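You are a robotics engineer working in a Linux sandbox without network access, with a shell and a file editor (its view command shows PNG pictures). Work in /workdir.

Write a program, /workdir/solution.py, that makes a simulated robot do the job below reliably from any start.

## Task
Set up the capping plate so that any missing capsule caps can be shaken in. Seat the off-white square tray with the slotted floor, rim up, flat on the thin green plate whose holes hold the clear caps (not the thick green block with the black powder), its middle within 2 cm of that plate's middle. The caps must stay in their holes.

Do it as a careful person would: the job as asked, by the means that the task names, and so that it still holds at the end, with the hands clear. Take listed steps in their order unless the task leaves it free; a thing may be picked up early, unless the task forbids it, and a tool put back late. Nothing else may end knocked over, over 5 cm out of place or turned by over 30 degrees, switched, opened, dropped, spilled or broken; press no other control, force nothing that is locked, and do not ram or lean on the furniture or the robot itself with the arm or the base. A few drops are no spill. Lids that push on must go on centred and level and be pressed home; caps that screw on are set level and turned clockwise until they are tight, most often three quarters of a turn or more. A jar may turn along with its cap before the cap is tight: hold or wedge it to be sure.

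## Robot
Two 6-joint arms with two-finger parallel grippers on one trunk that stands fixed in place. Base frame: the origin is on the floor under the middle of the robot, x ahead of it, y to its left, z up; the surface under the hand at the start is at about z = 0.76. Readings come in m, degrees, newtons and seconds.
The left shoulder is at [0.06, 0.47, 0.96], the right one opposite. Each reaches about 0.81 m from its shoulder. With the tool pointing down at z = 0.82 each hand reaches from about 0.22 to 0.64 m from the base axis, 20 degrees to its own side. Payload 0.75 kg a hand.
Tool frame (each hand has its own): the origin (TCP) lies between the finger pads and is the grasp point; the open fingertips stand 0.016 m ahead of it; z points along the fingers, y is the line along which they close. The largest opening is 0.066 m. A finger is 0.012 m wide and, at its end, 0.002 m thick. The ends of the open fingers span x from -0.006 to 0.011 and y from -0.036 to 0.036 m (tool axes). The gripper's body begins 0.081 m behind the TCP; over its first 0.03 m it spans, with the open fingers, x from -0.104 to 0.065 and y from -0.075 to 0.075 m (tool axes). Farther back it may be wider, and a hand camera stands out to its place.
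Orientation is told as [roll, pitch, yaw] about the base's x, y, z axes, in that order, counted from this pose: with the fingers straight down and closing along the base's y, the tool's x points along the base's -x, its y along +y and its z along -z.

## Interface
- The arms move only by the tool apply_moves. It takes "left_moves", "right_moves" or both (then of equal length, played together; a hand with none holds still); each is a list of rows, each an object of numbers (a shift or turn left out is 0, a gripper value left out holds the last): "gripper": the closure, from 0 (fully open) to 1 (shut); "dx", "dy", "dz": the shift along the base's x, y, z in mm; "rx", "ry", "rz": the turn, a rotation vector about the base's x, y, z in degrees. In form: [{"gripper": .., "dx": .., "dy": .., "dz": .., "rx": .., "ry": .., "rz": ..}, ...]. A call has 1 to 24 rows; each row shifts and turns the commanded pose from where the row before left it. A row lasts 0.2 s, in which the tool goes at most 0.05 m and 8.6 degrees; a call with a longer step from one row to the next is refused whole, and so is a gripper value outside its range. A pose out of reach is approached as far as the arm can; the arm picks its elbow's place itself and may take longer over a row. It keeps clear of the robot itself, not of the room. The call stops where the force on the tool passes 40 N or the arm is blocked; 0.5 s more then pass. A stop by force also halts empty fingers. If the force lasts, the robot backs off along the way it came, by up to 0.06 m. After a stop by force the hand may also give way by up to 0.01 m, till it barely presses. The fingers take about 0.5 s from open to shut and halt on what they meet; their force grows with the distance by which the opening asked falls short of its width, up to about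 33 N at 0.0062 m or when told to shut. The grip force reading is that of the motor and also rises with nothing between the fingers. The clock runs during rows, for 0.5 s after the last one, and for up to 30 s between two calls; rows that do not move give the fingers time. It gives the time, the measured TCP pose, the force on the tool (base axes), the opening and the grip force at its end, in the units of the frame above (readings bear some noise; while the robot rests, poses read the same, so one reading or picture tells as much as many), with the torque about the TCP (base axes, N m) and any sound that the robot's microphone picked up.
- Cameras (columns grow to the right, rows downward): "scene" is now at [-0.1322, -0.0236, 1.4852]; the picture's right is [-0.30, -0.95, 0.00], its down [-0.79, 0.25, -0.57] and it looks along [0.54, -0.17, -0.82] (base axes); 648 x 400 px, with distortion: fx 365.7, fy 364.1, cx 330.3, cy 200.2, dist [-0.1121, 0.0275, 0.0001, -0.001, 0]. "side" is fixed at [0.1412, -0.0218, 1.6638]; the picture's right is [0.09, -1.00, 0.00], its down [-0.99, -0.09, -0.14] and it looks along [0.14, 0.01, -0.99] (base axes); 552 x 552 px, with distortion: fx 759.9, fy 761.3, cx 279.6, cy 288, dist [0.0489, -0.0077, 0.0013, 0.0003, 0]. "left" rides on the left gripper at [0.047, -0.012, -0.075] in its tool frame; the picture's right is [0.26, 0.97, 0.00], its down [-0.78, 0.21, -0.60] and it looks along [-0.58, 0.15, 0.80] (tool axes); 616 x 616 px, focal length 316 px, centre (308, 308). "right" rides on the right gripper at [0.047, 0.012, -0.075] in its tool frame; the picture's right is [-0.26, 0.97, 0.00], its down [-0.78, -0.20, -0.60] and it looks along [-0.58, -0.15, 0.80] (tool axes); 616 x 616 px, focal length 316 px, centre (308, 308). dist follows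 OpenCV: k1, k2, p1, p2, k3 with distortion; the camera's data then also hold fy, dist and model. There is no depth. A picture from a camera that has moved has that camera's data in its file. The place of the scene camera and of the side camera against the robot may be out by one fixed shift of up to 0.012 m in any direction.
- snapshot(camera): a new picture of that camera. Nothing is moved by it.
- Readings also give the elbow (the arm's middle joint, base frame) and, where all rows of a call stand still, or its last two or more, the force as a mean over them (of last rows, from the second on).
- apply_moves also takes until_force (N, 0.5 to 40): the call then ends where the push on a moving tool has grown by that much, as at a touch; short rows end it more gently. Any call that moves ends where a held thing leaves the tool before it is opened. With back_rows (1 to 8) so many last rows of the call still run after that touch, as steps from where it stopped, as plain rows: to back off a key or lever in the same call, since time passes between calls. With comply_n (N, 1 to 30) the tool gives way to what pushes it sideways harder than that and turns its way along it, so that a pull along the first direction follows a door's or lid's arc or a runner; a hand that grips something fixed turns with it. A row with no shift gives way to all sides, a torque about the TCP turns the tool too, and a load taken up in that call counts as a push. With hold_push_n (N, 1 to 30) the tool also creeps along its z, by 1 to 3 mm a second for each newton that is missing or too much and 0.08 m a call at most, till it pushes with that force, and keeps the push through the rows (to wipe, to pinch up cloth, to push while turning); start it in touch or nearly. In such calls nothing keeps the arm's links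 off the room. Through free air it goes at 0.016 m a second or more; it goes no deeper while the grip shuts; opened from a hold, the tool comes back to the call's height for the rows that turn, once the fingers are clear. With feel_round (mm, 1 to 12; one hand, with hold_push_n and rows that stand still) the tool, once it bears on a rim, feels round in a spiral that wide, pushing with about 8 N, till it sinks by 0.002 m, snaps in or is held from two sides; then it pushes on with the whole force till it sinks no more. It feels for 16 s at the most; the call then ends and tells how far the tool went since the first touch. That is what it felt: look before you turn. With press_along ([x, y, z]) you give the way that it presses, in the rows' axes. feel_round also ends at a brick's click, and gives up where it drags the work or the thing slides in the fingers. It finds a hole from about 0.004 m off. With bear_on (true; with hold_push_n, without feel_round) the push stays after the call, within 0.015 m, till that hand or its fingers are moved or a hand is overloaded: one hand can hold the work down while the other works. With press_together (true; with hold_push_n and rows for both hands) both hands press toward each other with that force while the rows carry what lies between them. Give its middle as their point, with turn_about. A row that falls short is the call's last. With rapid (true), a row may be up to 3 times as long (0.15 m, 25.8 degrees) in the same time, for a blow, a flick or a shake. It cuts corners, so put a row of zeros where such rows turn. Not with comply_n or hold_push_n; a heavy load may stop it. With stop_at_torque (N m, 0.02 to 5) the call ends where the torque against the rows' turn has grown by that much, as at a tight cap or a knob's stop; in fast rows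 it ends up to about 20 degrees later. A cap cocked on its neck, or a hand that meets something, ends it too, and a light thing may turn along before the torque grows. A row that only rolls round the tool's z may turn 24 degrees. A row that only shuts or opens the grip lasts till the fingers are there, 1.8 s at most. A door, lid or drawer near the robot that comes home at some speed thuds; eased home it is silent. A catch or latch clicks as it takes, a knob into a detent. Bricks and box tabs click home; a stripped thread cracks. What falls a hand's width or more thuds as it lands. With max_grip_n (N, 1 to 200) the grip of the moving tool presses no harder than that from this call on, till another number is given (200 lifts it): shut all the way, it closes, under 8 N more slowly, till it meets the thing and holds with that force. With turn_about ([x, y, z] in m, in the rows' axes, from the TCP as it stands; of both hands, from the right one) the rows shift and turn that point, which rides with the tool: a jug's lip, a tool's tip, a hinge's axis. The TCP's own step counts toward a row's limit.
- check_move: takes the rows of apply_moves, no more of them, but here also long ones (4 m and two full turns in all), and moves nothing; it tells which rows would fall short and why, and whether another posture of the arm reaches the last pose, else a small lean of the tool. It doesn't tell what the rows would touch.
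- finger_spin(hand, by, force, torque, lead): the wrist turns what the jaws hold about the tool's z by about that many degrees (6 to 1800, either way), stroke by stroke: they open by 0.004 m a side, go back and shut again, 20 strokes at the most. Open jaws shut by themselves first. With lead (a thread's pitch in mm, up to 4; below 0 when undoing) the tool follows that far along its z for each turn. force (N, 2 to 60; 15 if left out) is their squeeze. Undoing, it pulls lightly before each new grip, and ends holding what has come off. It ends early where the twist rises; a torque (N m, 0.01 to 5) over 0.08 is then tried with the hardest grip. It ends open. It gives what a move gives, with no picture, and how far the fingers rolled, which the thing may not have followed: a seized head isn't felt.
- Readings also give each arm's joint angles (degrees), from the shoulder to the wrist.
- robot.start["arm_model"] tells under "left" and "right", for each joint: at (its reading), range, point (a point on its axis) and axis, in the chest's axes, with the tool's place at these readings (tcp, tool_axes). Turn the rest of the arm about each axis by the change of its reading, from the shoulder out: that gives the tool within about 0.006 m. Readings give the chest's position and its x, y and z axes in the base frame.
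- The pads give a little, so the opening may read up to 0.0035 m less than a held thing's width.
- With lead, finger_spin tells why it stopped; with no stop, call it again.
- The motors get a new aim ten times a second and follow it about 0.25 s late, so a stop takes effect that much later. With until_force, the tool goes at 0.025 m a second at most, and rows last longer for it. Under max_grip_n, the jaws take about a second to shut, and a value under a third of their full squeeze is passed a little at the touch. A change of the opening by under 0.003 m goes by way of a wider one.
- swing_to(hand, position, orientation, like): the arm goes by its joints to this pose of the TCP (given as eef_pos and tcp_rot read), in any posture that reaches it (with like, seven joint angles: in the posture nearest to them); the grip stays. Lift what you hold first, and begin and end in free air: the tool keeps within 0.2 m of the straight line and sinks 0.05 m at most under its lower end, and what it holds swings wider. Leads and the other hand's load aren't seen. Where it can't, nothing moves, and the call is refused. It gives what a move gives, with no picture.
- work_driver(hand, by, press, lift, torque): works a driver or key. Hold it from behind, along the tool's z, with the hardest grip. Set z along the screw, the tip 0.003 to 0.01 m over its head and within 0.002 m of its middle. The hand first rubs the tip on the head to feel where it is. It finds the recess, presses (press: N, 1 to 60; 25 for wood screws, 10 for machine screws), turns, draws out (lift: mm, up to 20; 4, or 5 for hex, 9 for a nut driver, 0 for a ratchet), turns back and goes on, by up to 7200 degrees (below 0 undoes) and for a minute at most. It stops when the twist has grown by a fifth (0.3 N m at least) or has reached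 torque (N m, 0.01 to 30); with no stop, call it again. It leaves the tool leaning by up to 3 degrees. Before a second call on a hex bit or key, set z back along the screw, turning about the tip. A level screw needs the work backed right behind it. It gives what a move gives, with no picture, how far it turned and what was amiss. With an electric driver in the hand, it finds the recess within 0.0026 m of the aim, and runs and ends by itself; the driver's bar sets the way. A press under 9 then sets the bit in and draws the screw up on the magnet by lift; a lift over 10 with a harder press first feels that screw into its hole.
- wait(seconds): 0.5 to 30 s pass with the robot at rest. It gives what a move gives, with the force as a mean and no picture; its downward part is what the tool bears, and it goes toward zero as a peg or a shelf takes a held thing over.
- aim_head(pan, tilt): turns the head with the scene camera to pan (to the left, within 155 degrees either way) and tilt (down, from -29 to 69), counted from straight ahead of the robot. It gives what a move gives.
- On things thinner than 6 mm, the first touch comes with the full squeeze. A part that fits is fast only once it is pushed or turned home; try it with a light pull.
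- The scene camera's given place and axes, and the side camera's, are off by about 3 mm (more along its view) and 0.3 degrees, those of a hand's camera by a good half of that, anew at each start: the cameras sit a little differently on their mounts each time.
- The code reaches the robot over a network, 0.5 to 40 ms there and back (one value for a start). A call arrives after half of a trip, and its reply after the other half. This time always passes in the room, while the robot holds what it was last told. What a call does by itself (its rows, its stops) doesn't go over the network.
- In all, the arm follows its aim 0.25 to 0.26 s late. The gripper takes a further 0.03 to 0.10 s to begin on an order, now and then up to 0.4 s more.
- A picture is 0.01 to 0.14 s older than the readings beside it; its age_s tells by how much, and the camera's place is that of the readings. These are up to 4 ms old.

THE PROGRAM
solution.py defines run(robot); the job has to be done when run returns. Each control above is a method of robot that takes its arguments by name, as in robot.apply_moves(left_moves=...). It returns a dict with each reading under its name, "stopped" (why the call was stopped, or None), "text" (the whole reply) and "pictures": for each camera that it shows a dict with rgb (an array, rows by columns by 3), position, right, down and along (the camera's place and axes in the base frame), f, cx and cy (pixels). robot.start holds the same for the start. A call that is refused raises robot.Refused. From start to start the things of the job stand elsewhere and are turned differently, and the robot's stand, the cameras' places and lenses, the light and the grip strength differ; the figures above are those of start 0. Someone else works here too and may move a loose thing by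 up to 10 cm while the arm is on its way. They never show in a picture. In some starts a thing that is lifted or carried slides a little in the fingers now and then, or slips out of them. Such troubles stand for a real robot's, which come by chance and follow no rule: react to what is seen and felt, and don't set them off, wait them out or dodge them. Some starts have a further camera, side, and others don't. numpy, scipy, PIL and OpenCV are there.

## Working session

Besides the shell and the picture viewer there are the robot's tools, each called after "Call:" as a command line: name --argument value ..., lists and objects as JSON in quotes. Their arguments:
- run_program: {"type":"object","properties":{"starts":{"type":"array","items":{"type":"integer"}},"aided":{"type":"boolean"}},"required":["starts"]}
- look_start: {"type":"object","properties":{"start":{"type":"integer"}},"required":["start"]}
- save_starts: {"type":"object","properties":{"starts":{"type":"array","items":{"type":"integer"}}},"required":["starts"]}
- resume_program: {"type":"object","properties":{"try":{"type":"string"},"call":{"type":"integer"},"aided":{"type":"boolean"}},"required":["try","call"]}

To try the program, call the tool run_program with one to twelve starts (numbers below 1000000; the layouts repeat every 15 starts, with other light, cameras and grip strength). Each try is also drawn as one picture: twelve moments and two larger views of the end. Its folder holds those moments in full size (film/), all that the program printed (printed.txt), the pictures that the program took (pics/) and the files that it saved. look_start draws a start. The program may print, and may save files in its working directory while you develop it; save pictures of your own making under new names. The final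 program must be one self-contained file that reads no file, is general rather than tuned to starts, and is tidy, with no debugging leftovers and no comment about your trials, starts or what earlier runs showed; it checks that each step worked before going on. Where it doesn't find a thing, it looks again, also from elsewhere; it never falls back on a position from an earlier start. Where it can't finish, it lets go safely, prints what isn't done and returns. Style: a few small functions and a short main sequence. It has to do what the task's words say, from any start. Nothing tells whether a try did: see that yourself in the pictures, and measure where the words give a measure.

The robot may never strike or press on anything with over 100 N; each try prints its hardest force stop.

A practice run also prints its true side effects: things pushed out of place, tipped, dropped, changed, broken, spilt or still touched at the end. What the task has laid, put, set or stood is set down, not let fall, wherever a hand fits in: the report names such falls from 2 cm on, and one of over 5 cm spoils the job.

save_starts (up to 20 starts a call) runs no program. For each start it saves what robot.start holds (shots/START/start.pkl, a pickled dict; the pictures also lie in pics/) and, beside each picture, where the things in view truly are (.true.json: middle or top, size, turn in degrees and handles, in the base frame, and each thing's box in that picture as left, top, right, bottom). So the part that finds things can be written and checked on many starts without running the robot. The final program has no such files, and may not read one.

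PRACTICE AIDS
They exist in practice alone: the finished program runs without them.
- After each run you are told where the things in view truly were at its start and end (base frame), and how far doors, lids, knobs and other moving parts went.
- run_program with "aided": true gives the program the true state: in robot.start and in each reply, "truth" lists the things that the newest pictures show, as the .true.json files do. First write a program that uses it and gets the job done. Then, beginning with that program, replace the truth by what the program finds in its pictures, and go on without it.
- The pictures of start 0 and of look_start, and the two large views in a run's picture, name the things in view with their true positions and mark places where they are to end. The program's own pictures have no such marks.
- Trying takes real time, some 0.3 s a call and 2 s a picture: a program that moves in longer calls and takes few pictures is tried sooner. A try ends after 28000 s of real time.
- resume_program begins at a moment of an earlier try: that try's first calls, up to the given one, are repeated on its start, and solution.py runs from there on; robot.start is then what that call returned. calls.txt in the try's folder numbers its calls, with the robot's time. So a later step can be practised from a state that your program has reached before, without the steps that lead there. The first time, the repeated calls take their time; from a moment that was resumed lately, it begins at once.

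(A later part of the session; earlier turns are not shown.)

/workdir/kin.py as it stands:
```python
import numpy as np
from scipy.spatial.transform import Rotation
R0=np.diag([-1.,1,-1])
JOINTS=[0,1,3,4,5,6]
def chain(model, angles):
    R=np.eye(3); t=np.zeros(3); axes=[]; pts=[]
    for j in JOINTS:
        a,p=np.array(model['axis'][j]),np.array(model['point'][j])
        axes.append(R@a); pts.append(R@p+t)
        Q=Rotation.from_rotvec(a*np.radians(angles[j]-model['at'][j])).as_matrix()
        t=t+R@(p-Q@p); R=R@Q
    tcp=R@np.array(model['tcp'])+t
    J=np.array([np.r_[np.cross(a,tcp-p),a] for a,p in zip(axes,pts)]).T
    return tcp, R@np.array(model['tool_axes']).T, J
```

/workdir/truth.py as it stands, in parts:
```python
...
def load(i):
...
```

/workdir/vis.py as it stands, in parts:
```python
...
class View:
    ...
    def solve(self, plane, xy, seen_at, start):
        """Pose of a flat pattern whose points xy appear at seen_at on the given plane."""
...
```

View /workdir/view/a.png

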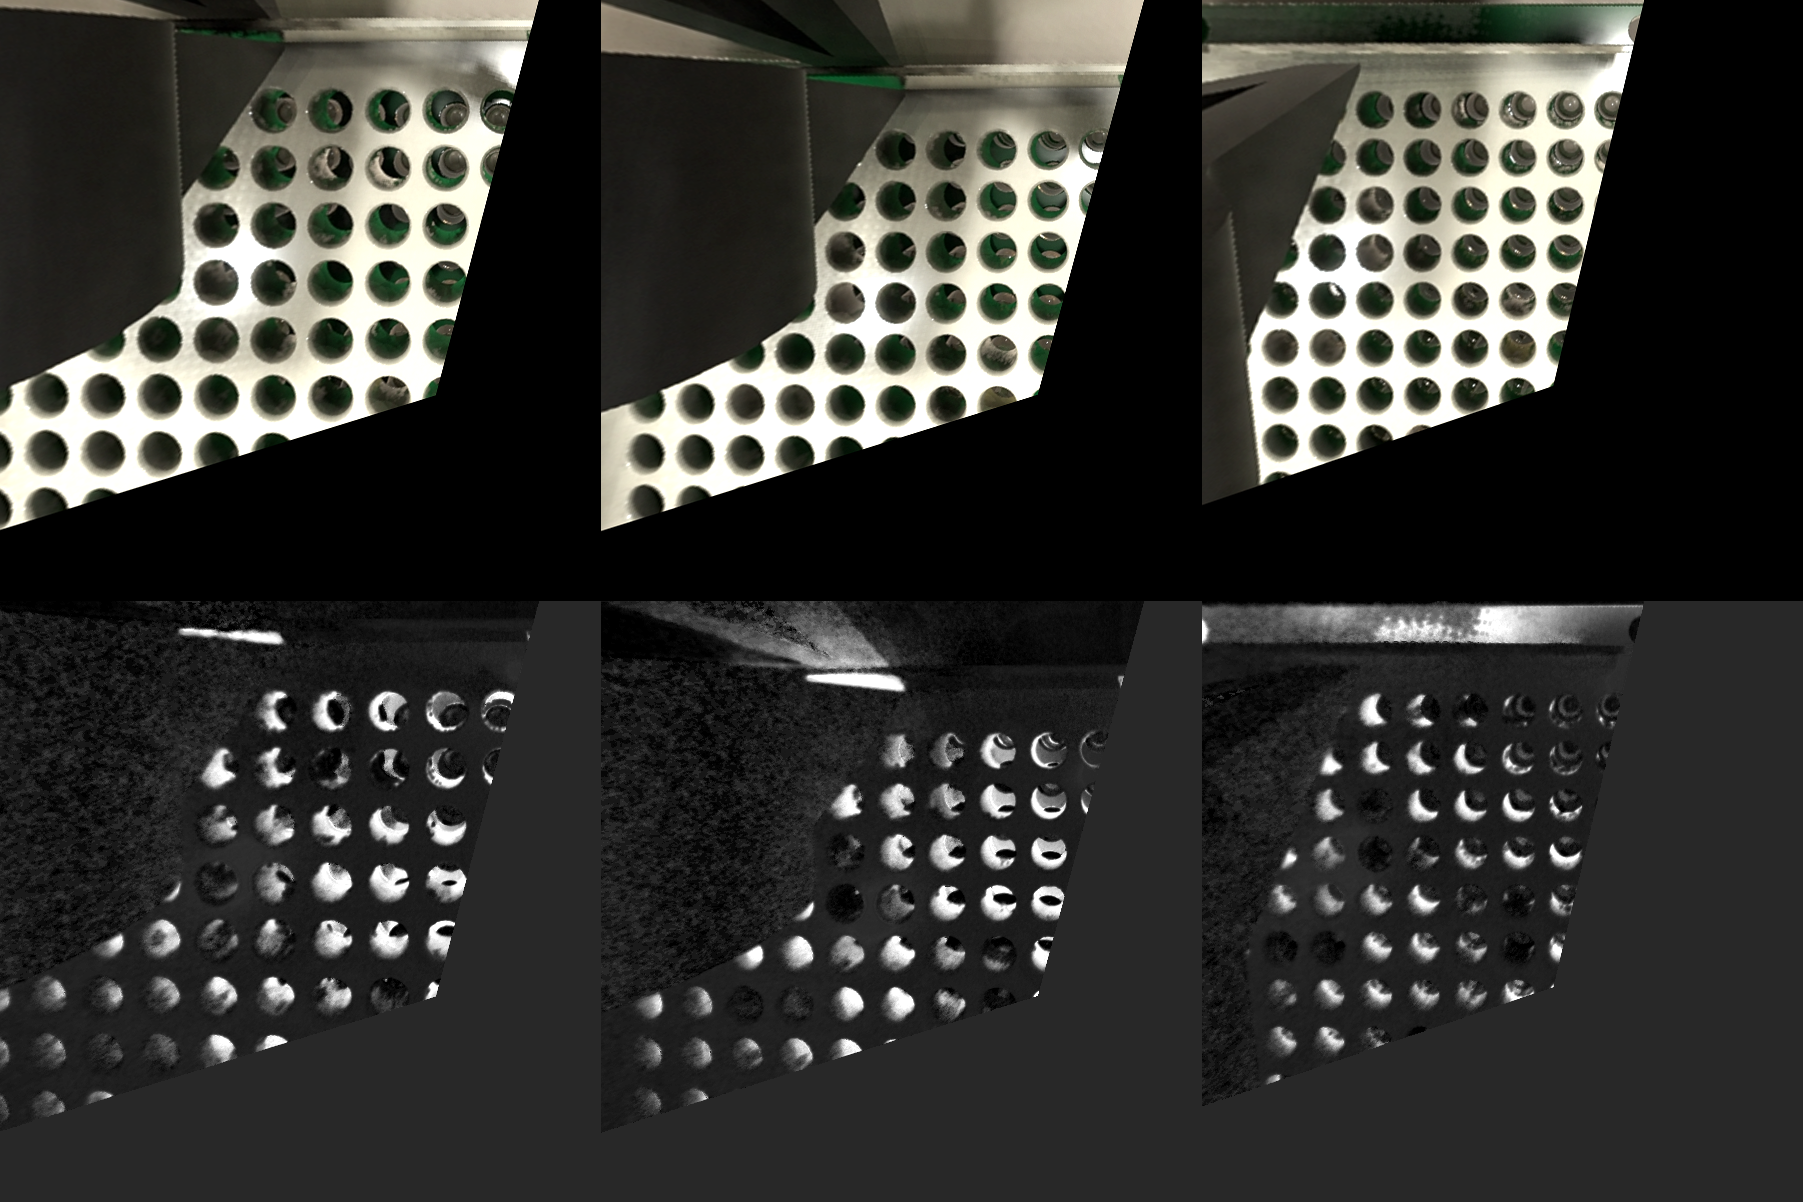

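```bash
cd /workdir; cat > t4.py <<'E'
import pickle, numpy as np
from kin import *
log=pickle.load(open('runs/003_start4/log.pkl','rb'))
model=pickle.load(open('shots/4/start.pkl','rb'))['arm_model']['left']
np.set_printoptions(linewidth=220,suppress=True)
def pose(r): return np.array(r['left_eef_pos']), Rotation.from_euler('xyz',r['left_tcp_rot'],degrees=True)
L=[l for l in log if l[0]!='pic']
p0,r0=pose(L[0][2]); J=chain(model,L[0][2]['left_joint angles'])[2]
print(chain(model,L[0][2]['left_joint angles'])[0],p0)
def q(l):
    p,r=pose(l[2]); return np.degrees(np.linalg.solve(J,np.r_[p-p0,(r*r0.inv()).as_rotvec()]))
for j in range(6):
    print(j,np.array([l[1][j]-q(l)[j] for l in L if l[0]==j]).round(2))
for l in L[-4:]: print(l[0],l[2]['left_eef_pos'],l[2]['left_tcp_rot'])
E
python3 t4.py
```

```text
[ 0.32978709  0.06999011 -0.13525799] [0.3299 0.0702 0.825 ]
0 [ 0.3   0.26  0.19  0.23  0.3   0.23 -0.14 -0.18 -0.31 -0.21 -0.27 -0.3  -0.31 -0.29 -0.1  -0.13 -0.18 -0.3   0.01  0.15  0.21  0.2   0.11  0.34]
1 [ 0.94  1.39  1.8   2.17  2.6   2.97  2.47  2.06  1.67  1.25  0.86  0.49  0.07  0.04  0.02 -0.15 -0.4  -0.19  0.26  0.64  1.05  1.46  1.86  2.28]
2 [-0.2  -0.03  0.06 -0.03 -0.27 -0.23 -0.68 -1.14 -1.06 -1.1  -0.93 -1.04 -0.61 -0.7  -0.6  -0.84 -0.82 -0.32 -0.02 -0.13  0.12 -0.09 -0.04 -0.19]
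3 [ 0.15  0.34  0.32  0.3   0.49  0.36 -0.18 -0.05  0.    0.06 -0.33 -0.21 -0.15 -0.1  -0.04 -0.08 -0.52 -0.31  0.23  0.21  0.1  -0.01  0.53  0.33]
4 [ 0.38  0.27  0.24 -0.14  0.31 -0.02 -0.55 -0.67 -0.06 -0.55 -0.48  0.07 -0.26 -0.57 -0.57 -0.62 -0.65 -0.26 -0.08  0.33  0.36  0.4   0.55  0.16]
5 [-0.2   0.06  0.28  0.32  0.07 -0.21 -0.57 -0.26 -0.82 -0.63 -0.65 -0.45 -0.01 -0.22 -0.51 -0.22  0.25 -0.1   0.49  0.13  0.46  0.37  0.26  0.1 ]
5 [0.3311, 0.0687, 0.8388] [0.9, -0.2, 11.8]
wait [0.3312, 0.0689, 0.8379] [0.9, -0.3, 11.9]
wait [0.3309, 0.0691, 0.8376] [0.9, -0.3, 11.9]
wait [0.3308, 0.0692, 0.8374] [0.9, -0.3, 11.9]
```

```bash
cd /workdir; cat > core.py <<'E'
"""Seat the off-white shaker tray on the thin green capping plate.

Both parts are found by their ten-by-ten grid of holes. One hand pinches the tray's rim and carries
it; the other hand's camera watches from the side and steers it until the caps enter the tray's
holes. Where no single arm reaches both parts, the tray is first set down between the arms.

Poses are 4x4 matrices in the base frame. A part's pose lies in the middle of its holed face.
"""
from collections import namedtuple
from itertools import product

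import cv2
import numpy as np
from numpy.linalg import inv, norm
from scipy.spatial import cKDTree
from scipy.spatial.transform import Rotation

TABLE = 0.76
ROWS, PITCH = 10, 0.013                     # the grid of holes, alike on both parts
HALF = 0.0763                               # half the side of either part
FACE = {"tray": 0.010, "plate": 0.012}      # height of the holed face over the part's underside
RIM = 0.018                                 # height of the tray's rim over its floor
CARRY = 0.034                               # height of the carried tray over the table
FINGERTIP = 0.018                           # from the TCP to the end of the half-shut fingers
REACH = 0.575                               # comfortable distance from shoulder to wrist
AJAR = 0.58                                 # closure that leaves the rim room on both sides
ROUNDS = 10

Grid = namedtuple("Grid", "kind pose holes lead view")


class Setback(Exception):
    """A step did not work out, and the job has to go on from a fresh look."""


# ---------------------------------------------------------------- geometry

def frame(position=(0, 0, 0), yaw=0.0, pitch=0.0, roll=0.0):
    pose = np.eye(4)
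    pose[:3, :3] = Rotation.from_euler("xyz", [roll, pitch, yaw], degrees=True).as_matrix()
    pose[:3, 3] = position
    return pose


def mesh(half, step):
    line = np.arange(-round(half / step), round(half / step) + 1) * step
    return np.stack(np.meshgrid(line, line), -1)


DOWN = frame(pitch=180)
QUARTERS = [frame(yaw=90 * k) for k in range(4)]
HOLES = (mesh(ROWS // 2, 1)[1:, 1:].reshape(-1, 2) - 0.5) * PITCH
MARGIN = np.array([xy for xy in mesh(0.07, 0.005).reshape(-1, 2) if np.abs(xy).max() > 0.069])


def up(height):
    return frame((0, 0, height))


def yaw_of(pose):
    return np.degrees(np.arctan2(pose[1, 0], pose[0, 0]))


def tilt_of(pose):
    return np.degrees(np.arccos(min(1.0, pose[2, 2])))


def level(pose, height):
    return frame((pose[0, 3], pose[1, 3], height), yaw_of(pose))


def twist(start, end):
    """Shift (m) and turn (rad), along the base axes, that lead from one pose to another."""
    turn = Rotation.from_matrix(end[:3, :3] @ start[:3, :3].T).as_rotvec()
    return np.r_[end[:3, 3] - start[:3, 3], turn]


def turned_like(square, other):
    return max((square @ quarter for quarter in QUARTERS), key=lambda pose: pose[:3, 0] @ other[:3, 0])


def gap_between(a, b):
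    """Clear distance between two of the square parts; below zero where they overlap."""
    b_from_a = inv(a) @ b
    apart = max(np.abs(b_from_a[:2, 3]).max(), np.abs(inv(b_from_a)[:2, 3]).max())
    return apart - HALF * (1 + np.abs(b_from_a[0, :2]).sum())


def warp(matrix, points):
    points = np.array(points, float)
    return cv2.perspectiveTransform(points.reshape(1, -1, 2), matrix).reshape(points.shape)


# ---------------------------------------------------------------- seeing

class View:
    """A picture with its camera, sampled by places on a plane in the room."""

    def __init__(self, picture):
        self.rgb = picture["rgb"]
        self.pose = frame(picture["position"])
        axes = np.column_stack([picture[name] for name in ("right", "down", "along")])
        self.pose[:3, :3] = Rotation.from_matrix(axes).as_matrix()
        self.lens = np.array([[picture["f"], 0, picture["cx"] - 0.5],
                              [0, picture.get("fy", picture["f"]), picture["cy"] - 0.5], [0, 0, 1]])
        self.dist = np.array(picture.get("dist", np.zeros(5)), float)

    def pixels(self, plane, xy):
        to_camera = inv(self.pose) @ plane
        points = xy @ to_camera[:3, :2].T + to_camera[:3, 3]
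        x, y = np.moveaxis(points[..., :2] / np.maximum(points[..., 2:], 1e-3), -1, 0)
        k1, k2, p1, p2, k3 = self.dist
        r2 = np.minimum(x * x + y * y, 3.0)
        gain = 1 + r2 * (k1 + r2 * (k2 + r2 * k3))
        bent = np.stack([x * gain + 2 * p1 * x * y + p2 * (r2 + 2 * x * x),
                         y * gain + 2 * p2 * x * y + p1 * (r2 + 2 * y * y)], -1)
        return bent * np.diag(self.lens)[:2] + self.lens[:2, 2]

    def colours(self, plane, xy):
        """Colours at these places on the plane; black outside the picture."""
        uv = np.clip(self.pixels(plane, xy), -9, 9999).astype(np.float32)
        rgb = cv2.remap(self.rgb, uv.reshape(-1, uv.shape[-2], 2), None, cv2.INTER_CUBIC)
        return rgb.reshape(xy.shape[:-1] + (3,)).astype(np.float32)

    def pose_of(self, pattern, pixels, guess):
        """Pose of a flat pattern whose points appear at these pixels."""
        guess = inv(self.pose) @ guess
        _, turn, shift = cv2.solvePnP(np.c_[pattern, np.zeros(len(pattern))], pixels, self.lens, self.dist,
                                      cv2.Rodrigues(guess[:3, :3])[0], guess[:3, 3:].copy(), True)
        pose = frame(shift.ravel())
        pose[:3, :3] = cv2.Rodrigues(turn)[0]
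        return self.pose @ pose


def snapshot(robot, camera):
    return View(robot.snapshot(camera=camera)["pictures"][camera])


def greenness(rgb):
    red, green, blue = np.moveaxis(rgb, -1, 0)
    return (green - (red + np.maximum(red, blue)) / 2) / (green + 12)


def dark_discs(view, plane, half, step):
    """Places on the plane that are ringed by a hole-sized edge, the clearest first."""
    xy = mesh(half, step)
    shade = cv2.GaussianBlur(np.log(view.colours(plane, xy)[..., 1] + 20), None, 0.0006 / step)
    slope = np.gradient(shade, step * 1000)[::-1]
    steepness = np.hypot(*slope) + 0.02
    offsets = mesh(PITCH / 2, step)
    radius = norm(offsets, axis=-1) + 1e-9
    ring = np.exp(-0.5 * ((radius - 0.0046) / 0.0005) ** 2)
    score = sum(cv2.filter2D(slope[k] / steepness, -1, ring * offsets[..., k] / radius / ring.sum()) for k in (0, 1))
    peak = (score == cv2.dilate(score, np.ones((int(0.008 / step),) * 2))) & (score > 0.5)
    return xy[peak][np.argsort(-score[peak])]


def grow_lattice(tree, seed):
    """Discs that form a square lattice with the seed, by (column, row), and the lattice's map."""
    discs = tree.data
    gaps, near = tree.query(discs[seed], 5)
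    if not 0.75 * PITCH < gaps[1] <= gaps[4] < 1.3 * PITCH:
        return None
    cross = sorted(near[1:], key=lambda k: np.arctan2(*(discs[k] - discs[seed])[::-1]))
    spokes = discs[cross] - discs[seed]
    a, b = (spokes[:2] - spokes[2:]) / 2
    if np.abs(spokes[:2] + spokes[2:]).max() > 0.25 * PITCH or abs(a @ b) > 0.3 * PITCH ** 2:
        return None
    matrix = np.vstack([np.c_[a, b, discs[seed]], [0, 0, 1]])
    sites = dict(zip([(0, 0), (1, 0), (0, 1), (-1, 0), (0, -1)], [seed, *cross]))
    for _ in range(2 * ROWS):
        fringe = list({(i + di, j + dj) for i, j in sites for di in (-1, 0, 1) for dj in (-1, 0, 1)} - set(sites))
        new = {site: k for site, gap, k in zip(fringe, *tree.query(warp(matrix, fringe))) if gap < 0.2 * PITCH}
        if not new:
            break
        sites.update(new)
        fitted = len(sites) >= 12 and cv2.findHomography(np.array(list(sites), float), discs[list(sites.values())])[0]
        matrix = fitted if isinstance(fitted, np.ndarray) else matrix
    return (sites, matrix) if len(sites) >= 20 else None


def lattice_middle(view, plane, sites, matrix):
    """Middle of the ten-by-ten window that best tells holes from blank face, and its lead over the next."""
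    index = np.array(list(sites))
    span = mesh(2 * ROWS, 1)
    rgb = view.colours(plane, warp(matrix, span))
    around = np.min([view.colours(plane, warp(matrix, span + corner))[..., 1]
                     for corner in product((-0.5, 0.5), repeat=2)], axis=0)
    face = view.colours(plane, warp(matrix, index + 0.5))
    blank = (rgb[..., 1] > 0.5 * np.percentile(face[:, 1], 25)) & (rgb[..., 1] > 0.85 * around)
    blank[index[:, 1] + 2 * ROWS, index[:, 0] + 2 * ROWS] = False
    green = np.median(greenness(face)) > 0.12
    blanks = span[blank & (greenness(rgb) > 0.05) if green else blank]
    camera = (inv(plane) @ view.pose)[:3, 3]
    places = warp(matrix, blanks) if len(blanks) else blanks
    sights = places + (camera[:2] - places) * (0 if green else RIM / camera[2])
    sights = warp(inv(matrix), sights) if len(blanks) else blanks

    def merit(middle):
        inside = np.abs(blanks - middle).max(1) < ROWS / 2
        in_sight = np.abs(sights - middle).max(1) < 0.072 / PITCH
        return 2 * np.sum(np.abs(index - middle).max(1) < ROWS / 2) - np.sum(inside & in_sight)

    second, best = sorted(mesh(ROWS // 2 + 1, 1).reshape(-1, 2) + 0.5 + np.round(np.median(index, 0)), key=merit)[-2:]
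    return best, merit(best) - merit(second)


def kind_of(view, pose):
    """The plate is green out to its edge, the tray is pale; the orange plate and the framed block are neither."""
    margin = view.colours(pose, MARGIN)
    face = np.median(greenness(view.colours(pose, HOLES + PITCH / 2)))
    if np.percentile(greenness(margin), 80) > 0.08:
        return "plate"
    return "tray" if -0.25 < face < 0.12 else None


def find_grids(view, plane, half):
    """All grids of holes that lie roughly in the plane, within half of its origin."""
    discs = dark_discs(view, plane, half, PITCH / 16)
    tree, used, grids = cKDTree(discs), set(), []
    for seed in range(len(discs)):
        lattice = seed not in used and grow_lattice(tree, seed)
        if not lattice:
            continue
        sites, matrix = lattice
        used.update(sites.values())
        middle, lead = lattice_middle(view, plane, sites, matrix)
        pattern = (np.array(list(sites)) - middle) * PITCH
        inside = np.abs(pattern).max(1) < ROWS * PITCH / 2
        if inside.sum() >= 20:
            centre, along = warp(matrix, [middle, middle + (1, 0)])
            guess = plane @ frame((*centre, 0), np.degrees(np.arctan2(*(along - centre)[::-1])))
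            pose = view.pose_of(pattern[inside], view.pixels(plane, discs[list(sites.values())][inside]), guess)
            grids.append(Grid(kind_of(view, pose), pose, inside.sum(), lead, view))
    return grids


def measure(view, kind, guess):
    """Exact pose of the part near the guess, turned like it; None where it isn't clearly seen."""
    grids = [grid for grid in find_grids(view, guess, 0.18)
             if grid.kind == kind and grid.lead >= 3 and norm(twist(guess, grid.pose)[:2]) < 0.15]
    if not grids:
        return None
    pose = turned_like(max(grids, key=lambda grid: grid.holes).pose, guess)
    for slack in (0.003, 0.0012):
        discs = dark_discs(view, pose, 0.07, PITCH / 48)
        gaps, near = cKDTree(discs).query(HOLES)
        hit = gaps < slack
        if hit.sum() < 16:
            return None
        pose = view.pose_of(HOLES[hit], view.pixels(pose, discs[near[hit]]), pose)
    return pose


# ---------------------------------------------------------------- moving

class Arm:
    """One arm. Its joints trail their command by friction; that lag is learned and taken up."""

    JOINTS = [0, 1, 3, 4, 5, 6]

    def __init__(self, robot, side):
        self.robot, self.side = robot, side
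        self.sign = 1 if side == "left" else -1
        self.model = robot.start["arm_model"][side]
        points = np.array(self.model["point"])
        self.shoulder = points[1] + robot.start["chest position"]
        self.hand_length = norm(self.model["tcp"] - points[5])
        self.read(robot.start)
        self.forget_lag()

    def read(self, reply):
        self.pose = frame(reply[f"{self.side}_eef_pos"], *reply[f"{self.side}_tcp_rot"][::-1]) @ DOWN
        self.angles = reply[f"{self.side}_joint angles"]
        self.opening = reply[f"{self.side}_gripper_width"]

    def forget_lag(self):
        self.command = self.pose
        self.lag = np.zeros((2, 6))

    def reach(self, tool):
        return norm(tool[:3, 3] - self.hand_length * tool[:3, 2] - self.shoulder)

    def jacobian(self):
        link, axes, points = np.eye(4), [], []
        for j in self.JOINTS:
            axis, point = np.array(self.model["axis"][j]), np.array(self.model["point"][j])
            axes.append(link[:3, :3] @ axis)
            points.append(link[:3, :3] @ point + link[:3, 3])
            turn = np.eye(4)
            turn[:3, :3] = Rotation.from_rotvec(axis * (self.angles[j] - self.model["at"][j]), degrees=True).as_matrix()
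            link = link @ frame(point) @ turn @ frame(-point)
        tcp = link[:3, :3] @ self.model["tcp"] + link[:3, 3]
        return np.c_[np.cross(axes, tcp - points), axes].T

    def play(self, rows):
        reply = self.robot.apply_moves(**{f"{self.side}_moves": rows})
        self.read(reply)
        if reply["stopped"]:
            self.forget_lag()
            raise Setback(f"the {self.side} hand was stopped: {reply['stopped']}")

    def shift(self, steps):
        """Shift the commanded pose by these twists, one to a row."""
        rows = []
        for step in steps:
            values = np.r_[step[:3] * 1000, np.degrees(step[3:])].tolist()
            rows.append(dict(zip(("dx", "dy", "dz", "rx", "ry", "rz"), values)))
            turn = Rotation.from_rotvec(step[3:]).as_matrix() @ self.command[:3, :3]
            self.command = frame(self.command[:3, 3] + step[:3])
            self.command[:3, :3] = turn
        for first in range(0, len(rows), 24):
            self.play(rows[first:first + 24])

    def step(self, target, stride=0.04):
        """One smooth, straight move; joints that change direction first take up their slack."""
        jacobian, error = self.jacobian(), twist(self.pose, target)
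        to_joints = np.linalg.pinv(jacobian, 0.01)
        change, lag = to_joints @ error, to_joints @ twist(self.pose, self.command)
        way, moving = (change > 0).astype(int), np.abs(change) > np.radians(0.05)
        slack = np.sign(change) * np.clip(np.sign(change) * (self.lag[way, range(6)] - lag), 0, np.radians(4)) * moving
        rows = int(np.ceil(1.6 * max(norm(error[:3]) / stride, norm(error[3:]) / (3 * stride), 0.1)))
        shares = np.diff(1 - np.cos(np.linspace(0, np.pi, rows + 1))) / 2
        self.shift([jacobian @ slack / 2] * 2 + [share * error for share in shares])
        lag = np.linalg.pinv(self.jacobian(), 0.01) @ twist(self.pose, self.command)
        self.lag[way[moving], np.flatnonzero(moving)] = lag[moving]

    def move(self, target, within=0.01, stride=0.04):
        if self.reach(target) > REACH + 0.024:
            raise Setback(f"the {self.side} arm can't reach that far")
        for _ in range(4):
            error = twist(self.pose, target)
            if max(norm(error[:3]), 0.1 * norm(error[3:])) < within:
                break
            self.step(target, stride)

    def grip(self, closure):
        self.play([{"gripper": closure}] * 2)

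    def holding(self):
        return 0.0012 < self.opening < 0.008

    def rise(self):
        self.move(up(0.06) @ self.pose, stride=0.02)

    def park(self):
        self.move(frame((0.33, 0.32 * self.sign, TABLE + 0.24), 20 * self.sign) @ DOWN, within=0.03)


# ---------------------------------------------------------------- planning

def rim_grip(arm, lean):
    """Tool pose in the tray's frame that pinches the middle of the wall on the arm's own side."""
    tip = (0, arm.sign * (HALF - 0.0013), 0.004 + 0.006 * abs(np.sin(np.radians(lean))))
    return frame(tip, pitch=lean) @ DOWN @ up(-FINGERTIP)


def plan_grip(arm, places, reach=REACH):
    """Least lean at which the arm holds the tray at all these places, and each place turned to suit."""
    for lean in (0, 10, -10, 20, -20):
        grip = rim_grip(arm, lean)
        turned = [min((place @ quarter for quarter in QUARTERS), key=lambda pose: arm.reach(pose @ grip))
                  for place in places]
        if all(arm.reach(pose @ grip) < reach for pose in turned):
            return lean, *turned
    return None


def clutter(view, tray):
    """Function that tells which share of a pose's surroundings doesn't look like the bare table."""
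    def shades(pose, xy):
        rgb = np.log(view.colours(level(pose, TABLE), xy) + 8)
        return np.stack([rgb[..., 0] - rgb[..., 1], rgb[..., 2] - rgb[..., 1], rgb[..., 1] / 8], -1)

    table = np.median(shades(tray, MARGIN * 1.6), 0)

    def share(pose):
        xy = mesh(HALF + 0.02, 0.008)
        own = np.abs(warp((inv(tray) @ pose)[np.ix_([0, 1, 3], [0, 1, 3])], xy)).max(-1) < HALF + 0.02
        return np.mean((np.abs(shades(pose, xy) - table).max(-1) > 0.12) & ~own)

    return share


def relay_spot(view, giver, taker, tray, plate):
    """A free place on the table where one arm can leave the tray for the other."""
    share, options = clutter(view, tray), []
    for x, y in mesh(0.21, 0.015).reshape(-1, 2) + (0.4, 0):
        if any(norm(arm.shoulder[:2] - (x, y)) > REACH + 0.11 for arm in (giver, taker)):
            continue
        for yaw in range(0, 90, 15):
            spot = frame((x, y, TABLE + FACE["tray"]), yaw)
            gap = gap_between(plate, spot)
            give = gap > 0.02 and plan_grip(giver, [tray, spot])
            take = give and plan_grip(taker, [spot, plate], REACH - 0.012)
            if take:
                travel = norm(twist(tray, spot)[:2]) + norm(twist(spot, plate)[:2])
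                cost = share(spot) + 0.5 * travel - 3 * min(gap, 0.05) + 0.004 * (abs(give[0]) + abs(take[0]))
                options.append((cost, give))
    return min(options, key=lambda option: option[0])[1] if options else None


def lookout(arm, target, bearing):
    """Tool pose from which the arm's camera sees the target clear of the fingers, as near that bearing as it reaches."""
    home = np.degrees(np.arctan2(*(arm.shoulder - target[:3, 3])[1::-1]))
    swing = np.clip((bearing - home + 180) % 360 - 180, -40, 40)
    for (slant, distance), share in product(((36, 0.31), (42, 0.33), (48, 0.37), (54, 0.42)), (1, 0.5, 0)):
        sight = frame(target[:3, 3], home + share * swing + 180, -slant)
        tool = sight @ frame((0, 0, distance), pitch=9) @ DOWN @ frame((-0.047, 0, 0.075))
        if arm.reach(tool) < REACH:
            break
    return tool


# ---------------------------------------------------------------- the job

def views(robot, arms):
    """Pictures of the work area, from one viewpoint after another."""
    for pan, tilt in ((0, 54), (25, 45), (-25, 45)):
        robot.aim_head(pan=pan, tilt=tilt)
        yield snapshot(robot, "scene")
    if "side" in robot.start["pictures"]:
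        yield snapshot(robot, "side")
    for arm, y in product(arms, (0.15, -0.05)):
        arm.move(lookout(arm, frame((0.4, arm.sign * y, TABLE)), 90 * arm.sign))
        view = snapshot(robot, arm.side)
        arm.park()
        yield view


def spot_parts(view):
    grids = [grid for grid in find_grids(view, frame((0.45, 0, TABLE + FACE["tray"])), 0.45)
             if grid.holes >= 50 and grid.lead >= 8]
    return {grid.kind: grid for grid in sorted(grids, key=lambda grid: grid.lead)}


def resting(grid):
    """Pose of a part on the table, taken along its line of sight to the known height."""
    eye, seen = grid.view.pose[:3, 3], grid.pose[:3, 3]
    return frame(eye + (seen - eye) * (TABLE + FACE[grid.kind] - eye[2]) / (seen[2] - eye[2]), yaw_of(grid.pose))


def survey(robot, arms, last_plate):
    """The tray's grid and the plate's pose. A plate that the tray covers is where it was last seen."""
    found = {}
    for view in views(robot, arms):
        found = {**spot_parts(view), **found}
        if "tray" in found and "plate" in found:
            return found["tray"], resting(found["plate"])
        if "tray" in found and last_plate is not None and gap_between(last_plate, resting(found["tray"])) < 0:
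            return found["tray"], last_plate
    raise Setback("the " + " and the ".join(kind for kind in FACE if kind not in found) + " can't be found")


def pick_up(arm, tray, lean, grid, plate):
    """Pinch the rim and lift the tray. Returns the tool's pose in the tray's frame, and where the tray was."""
    grip, expected = rim_grip(arm, lean), tray
    arm.grip(0)
    for height, within in ((0.085, 0.01), (0.04, 0.004), (0.04, 0.002)):
        arm.move(tray @ grip @ up(-height), within)
        tray = measure(snapshot(arm.robot, arm.side), "tray", tray)
        if tray is None or norm(twist(expected, tray)[:2]) > 0.04:
            raise Setback("the tray is no longer where it was seen")
        expected = tray
    arm.grip(AJAR)
    arm.move(tray @ grip @ up(-0.012), 0.003, 0.015)
    arm.move(tray @ grip, 0.002, 0.01)
    arm.grip(1)
    if not arm.holding():
        raise Setback("the fingers missed the rim")
    slope = turned_like(grid.pose, tray)
    if norm(twist(plate, slope)[:2]) < HALF:
        raised = FACE["plate"]
    else:
        raised = HALF * np.sin(np.radians(tilt_of(slope)))
    origin = level(tray, TABLE + FACE["tray"] + raised) @ inv(level(slope, slope[2, 3])) @ slope
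    hold = inv(origin) @ arm.pose
    carry(arm, hold, origin)
    return hold, origin


def carry(arm, hold, place):
    arm.move(level(place, TABLE + CARRY + FACE["tray"]) @ hold, 0.004, 0.02)
    if not arm.holding():
        raise Setback("the tray has slipped out of the fingers")


def let_go(arm):
    arm.grip(AJAR)
    arm.rise()


def set_down(arm):
    """Lower the tray until the hand no longer follows, ease off and let go."""
    arm.step(up(-0.006) @ arm.pose, 0.01)
    sink = np.array([0, 0, -0.003, 0, 0, 0])
    free = twist(arm.command, arm.pose)[2]
    for _ in range(20):
        arm.shift([sink])
        behind = twist(arm.command, arm.pose)[2]
        free = min(free, behind)
        if behind - free > 0.008:
            break
    arm.shift([-sink] * 3)
    let_go(arm)


def seat(arm, watcher, hold, plate):
    """Steer the held tray onto the plate and let go. Returns the tray's pose as seen from the plate."""
    aside = plate @ frame((0, arm.sign * 0.08, 0))
    carry(arm, hold, aside)
    watcher.grip(0)
    watcher.move(lookout(watcher, plate, yaw_of(plate) - 90 * arm.sign))
    view = snapshot(arm.robot, watcher.side)
    goal = measure(view, "plate", plate)
    if goal is None:
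        raise Setback("the plate is no longer where it was seen")
    goal = goal @ up(FACE["tray"])

    def offset(guess):
        tray = measure(snapshot(arm.robot, watcher.side), "tray", guess)
        if tray is None:
            raise Setback("the watching hand can't see the tray")
        return inv(goal) @ tray

    off = offset(arm.pose @ inv(hold))
    for height, within, tries in ((0.02, 0.003, 3), (0.008, 0.001, 6), (0.0045, 0.001, 4), (0.0, 0.0015, 2)):
        for _ in range(tries):
            arm.move(arm.pose @ inv(hold) @ inv(off) @ up(height) @ hold, max(within, 0.001), 0.015)
            if not arm.holding():
                raise Setback("the tray has slipped out of the fingers")
            off = offset(goal @ up(height))
            error = twist(up(height), off)
            if max(norm(error[:2]), 0.6 * abs(error[2]), HALF * norm(error[3:])) < within:
                break
    arm.shift([np.array([0, 0, 0.004, 0, 0, 0])])
    let_go(arm)
    arm.park()
    return offset(goal)


def is_seated(off):
    return norm(off[:2, 3]) < 0.005 and abs(off[2, 3]) < 0.0018 and tilt_of(off) < 1.2


def one_round(robot, arms, grid, plate):
    """Carry the tray onto the plate, or else within the other arm's reach. True once it is seated."""
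    tray = resting(grid)
    plans = [(arm, other, plan_grip(arm, [tray, plate])) for arm, other in (arms, arms[::-1])]
    plans = [(arm, other, plan) for arm, other, plan in plans if plan]
    if plans:
        arm, other, (lean, start, goal) = min(plans, key=lambda plan: abs(plan[2][0]))
        hold, origin = pick_up(arm, start, lean, grid, plate)
        return is_seated(seat(arm, other, hold, goal))
    giver, taker = sorted(arms, key=lambda arm: arm.reach(tray @ DOWN))
    plan = relay_spot(grid.view, giver, taker, tray, plate)
    if plan is None:
        raise Setback("no arm can bring the tray to the plate")
    lean, start, spot = plan
    hold, origin = pick_up(giver, start, lean, grid, plate)
    carry(giver, hold, spot)
    set_down(giver)
    return False


def clear_hands(arms):
    for arm in arms:
        if arm.holding():
            set_down(arm)
        elif arm.pose[2, 3] < TABLE + 0.07:
            let_go(arm)
    for arm in arms:
        arm.park()


def run(robot):
    arms = Arm(robot, "left"), Arm(robot, "right")
    plate, seated = None, False
    for _ in range(ROUNDS):
        try:
            clear_hands(arms)
            if seated:
                break
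            tray, plate = survey(robot, arms, plate)
            seated = one_round(robot, arms, tray, plate)
        except (Setback, robot.Refused) as trouble:
            print(f"Looking again: {trouble}")
    print("The tray is seated on the capping plate." if seated else "Not done: the tray is not seated on the capping plate.")
E
cat > dbg.py <<'E'


# ================================================================ development wrapper
import pickle as _pk
np.set_printoptions(precision=1, suppress=True, linewidth=200)
class _Robot:
    def __init__(s, r): s.r=r; s.start=r.start; s.Refused=r.Refused; s.truth={}; s.log=[]; s.n=0; s.t=0; s.last=r.start; s.note(r.start)
    def note(s, rep):
        for t in rep.get('truth') or []:
            if t['name'] in ('capsule shaker tray','capping plate face'): s.truth[t['name'][:7]]=t
        s.t=rep.get('t',s.t)
    def __getattr__(s, name):
        f=getattr(s.r,name)
        def g(**kw):
            rep=f(**kw); s.n+=1; s.note(rep)
            if name=='apply_moves':
                s.last=rep
                if rep['stopped']: print('   STOP',rep['text'][:600].replace('\n',' ; '))
                for l in rep['text'].split('\n'):
                    if not l.startswith(('t:','left','right','chest','head')) and not rep['stopped']: print('   TEXT',s.n,l[:200])
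            return rep
        return g
    def tr(s):
        if len(s.truth)<2: return ''
        t,p=s.truth['capsule'],s.truth['capping']
        P=frame(p['top'],p['yaw']); d=(inv(P)@np.r_[t['centre'],1])[:3]
        return f"TRUE tray {t['centre']} tilt {t['tilt']} rel {(np.array(t['centre'])-p['top']-[0,0,0.014])*1000} yaw {(t['yaw']-p['yaw']+45)%90-45:.0f} plate {p['top'][:2]}"
def _p(P): return 'None' if P is None else f"{P[:3,3]*1000} y{yaw_of(P):.1f} t{tilt_of(P):.1f}"
_R=None; _goal=[None]
_measure=measure
def measure(view,kind,guess):
    P=_measure(view,kind,guess)
    if kind=='plate' and P is not None: _goal[0]=P@up(FACE['tray'])
    extra=''
    if kind=='tray' and P is not None and _goal[0] is not None:
        o=inv(_goal[0])@P; extra=f" OFF {_goal[0][:3,:3]@o[:3,3]*1000} y{yaw_of(o):.1f} t{tilt_of(o):.1f}"
    print(f"[{_R.n} {_R.t}] measure {kind}",extra or _p(P),_R.tr()); return P
_move=Arm.move
def _mv(self,target,*a,**k):
    n=_R.n; _move(self,target,*a,**k); e=twist(target,self.pose)
    if VERBOSE: print(f"[{_R.n} {_R.t}]   move {self.side} x{_R.n-n} {self.pose[:3,3]*1000} err {e[:3]*1000} {np.degrees(e[3:])} w{self.opening} r{self.reach(target):.3f} F{_R.last[self.side+'_force']}")
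Arm.move=_mv
def _wrap(name,show):
    f=globals()[name]
    def g(*a,**k):
        r=f(*a,**k); print(f"[{_R.n} {_R.t}] {name}",show(a,r),_R.tr()); return r
    globals()[name]=g
_wrap('survey',lambda a,r:(_goal.__setitem__(0,None),_p(r[0].pose),_p(r[1]))[1:])
_wrap('pick_up',lambda a,r:(a[0].side,'lean',a[2],a[0].opening))
_wrap('set_down',lambda a,r:'')
_wrap('carry',lambda a,r:_p(a[2]))
_run=run
def run(robot):
    global _R
    _R=_Robot(robot); _run(_R); print('END',_R.n,_R.t,_R.tr())
VERBOSE=True
E
cat core.py dbg.py > solution.py
cat > t6.py <<'E'
from core import *; from truth import load; import time,sys
class R: pass
for i in map(int,sys.argv[1:]):
    s,th,_=load(i); r=R(); r.start=s; arms=Arm(r,'left'),Arm(r,'right')
    t0=time.time(); f=spot_parts(View(s['pictures']['scene'])); t1=time.time()
    tray,plate=resting(f['tray']),resting(f['plate'])
    e=[(tray[:2,3]-th['capsule shaker tray']['centre'][:2])*1000,(plate[:2,3]-th['capping plate face']['top'][:2])*1000]
    pl=[plan_grip(a,[tray,plate]) for a in arms]; o=''
    if not any(pl):
        p=relay_spot(f['tray'].view,*arms,tray,plate); o=(p[0],p[2][:2,3].round(3),round(yaw_of(p[2])),round(gap_between(plate,p[2]),3),round(clutter(f['tray'].view,tray)(p[2]),2),plan_grip(arms[1],[p[2],plate])[0])
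    print(i,[(g.holes,g.lead) for g in f.values()],np.round(e).tolist(),[p and p[0] for p in pl],o,f'{t1-t0:.1f} {time.time()-t1:.1f}')
E
python3 t6.py 0 1 2 3 4 5 6 7 8 9 10 11 12 13 14 | sed 's/np.int64//g; s/np.float64//g'
```

```text
0 [((100), (20)), ((100), (22)), ((100), (28))] [[0.0, 3.0], [2.0, 1.0]] [None, 20]  0.7 0.0
1 [((70), (8)), ((100), (29)), ((100), (30))] [[6.0, 1.0], [7.0, -0.0]] [None, None] (0, array([0.4 , 0.06]), 75, (0.051), (0.0), 0) 0.5 1.6
2 [((100), (20)), ((100), (27)), ((100), (30))] [[1.0, 8.0], [1.0, 6.0]] [None, None] (0, array([0.415, 0.06 ]), 0, (0.054), (0.03), 10) 0.7 1.6
3 [((100), (20)), ((100), (24)), ((99), (28))] [[2.0, -1.0], [2.0, -3.0]] [0, 20]  0.6 0.0
4 [((98), (20)), ((99), (27)), ((100), (30))] [[12.0, -0.0], [11.0, -2.0]] [0, None]  0.5 0.0
5 [((99), (18)), ((100), (30)), ((100), (30))] [[7.0, -2.0], [7.0, -5.0]] [None, None] (0, array([0.4  , 0.075]), 0, (0.041), (0.0), 10) 0.5 1.4
6 [((87), (14)), ((100), (29)), ((100), (30))] [[6.0, 8.0], [7.0, 6.0]] [None, -10]  0.7 0.0
7 [((100), (20)), ((99), (27)), ((100), (28))] [[5.0, 1.0], [5.0, -2.0]] [None, None] (0, array([0.325, 0.09 ]), 30, (0.051), (0.03), 0) 0.5 1.1
8 [((93), (12)), ((100), (26)), ((100), (30))] [[3.0, 0.0], [3.0, -2.0]] [None, 0]  0.5 0.0
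9 [((79), (9)), ((100), (30)), ((100), (30))] [[9.0, 0.0], [8.0, -3.0]] [None, None] (0, array([0.415, 0.045]), 60, (0.053), (0.0), 0) 0.4 1.7
10 [((82), (11)), ((100), (25)), ((100), (26))] [[8.0, 8.0], [9.0, 6.0]] [None, 0]  0.6 0.0
11 [((100), (24)), ((95), (24))] [[10.0, -11.0], [13.0, -15.0]] [None, None] (0, array([0.355, 0.09 ]), 75, (0.057), (0.0), 0) 0.5 1.6
12 [((100), (25)), ((100), (30))] [[-3.0, 5.0], [-4.0, 4.0]] [None, -10]  0.6 0.0
13 [((100), (23)), ((100), (29))] [[7.0, -4.0], [5.0, -6.0]] [None, None] (0, array([0.415, 0.   ]), 0, (0.05), (0.0), 0) 0.5 1.9
14 [((100), (15)), ((100), (27))] [[4.0, -8.0], [6.0, -12.0]] [None, None] (0, array([0.37, 0.06]), 0, (0.049), (0.0), 0) 0.7 1.3
```

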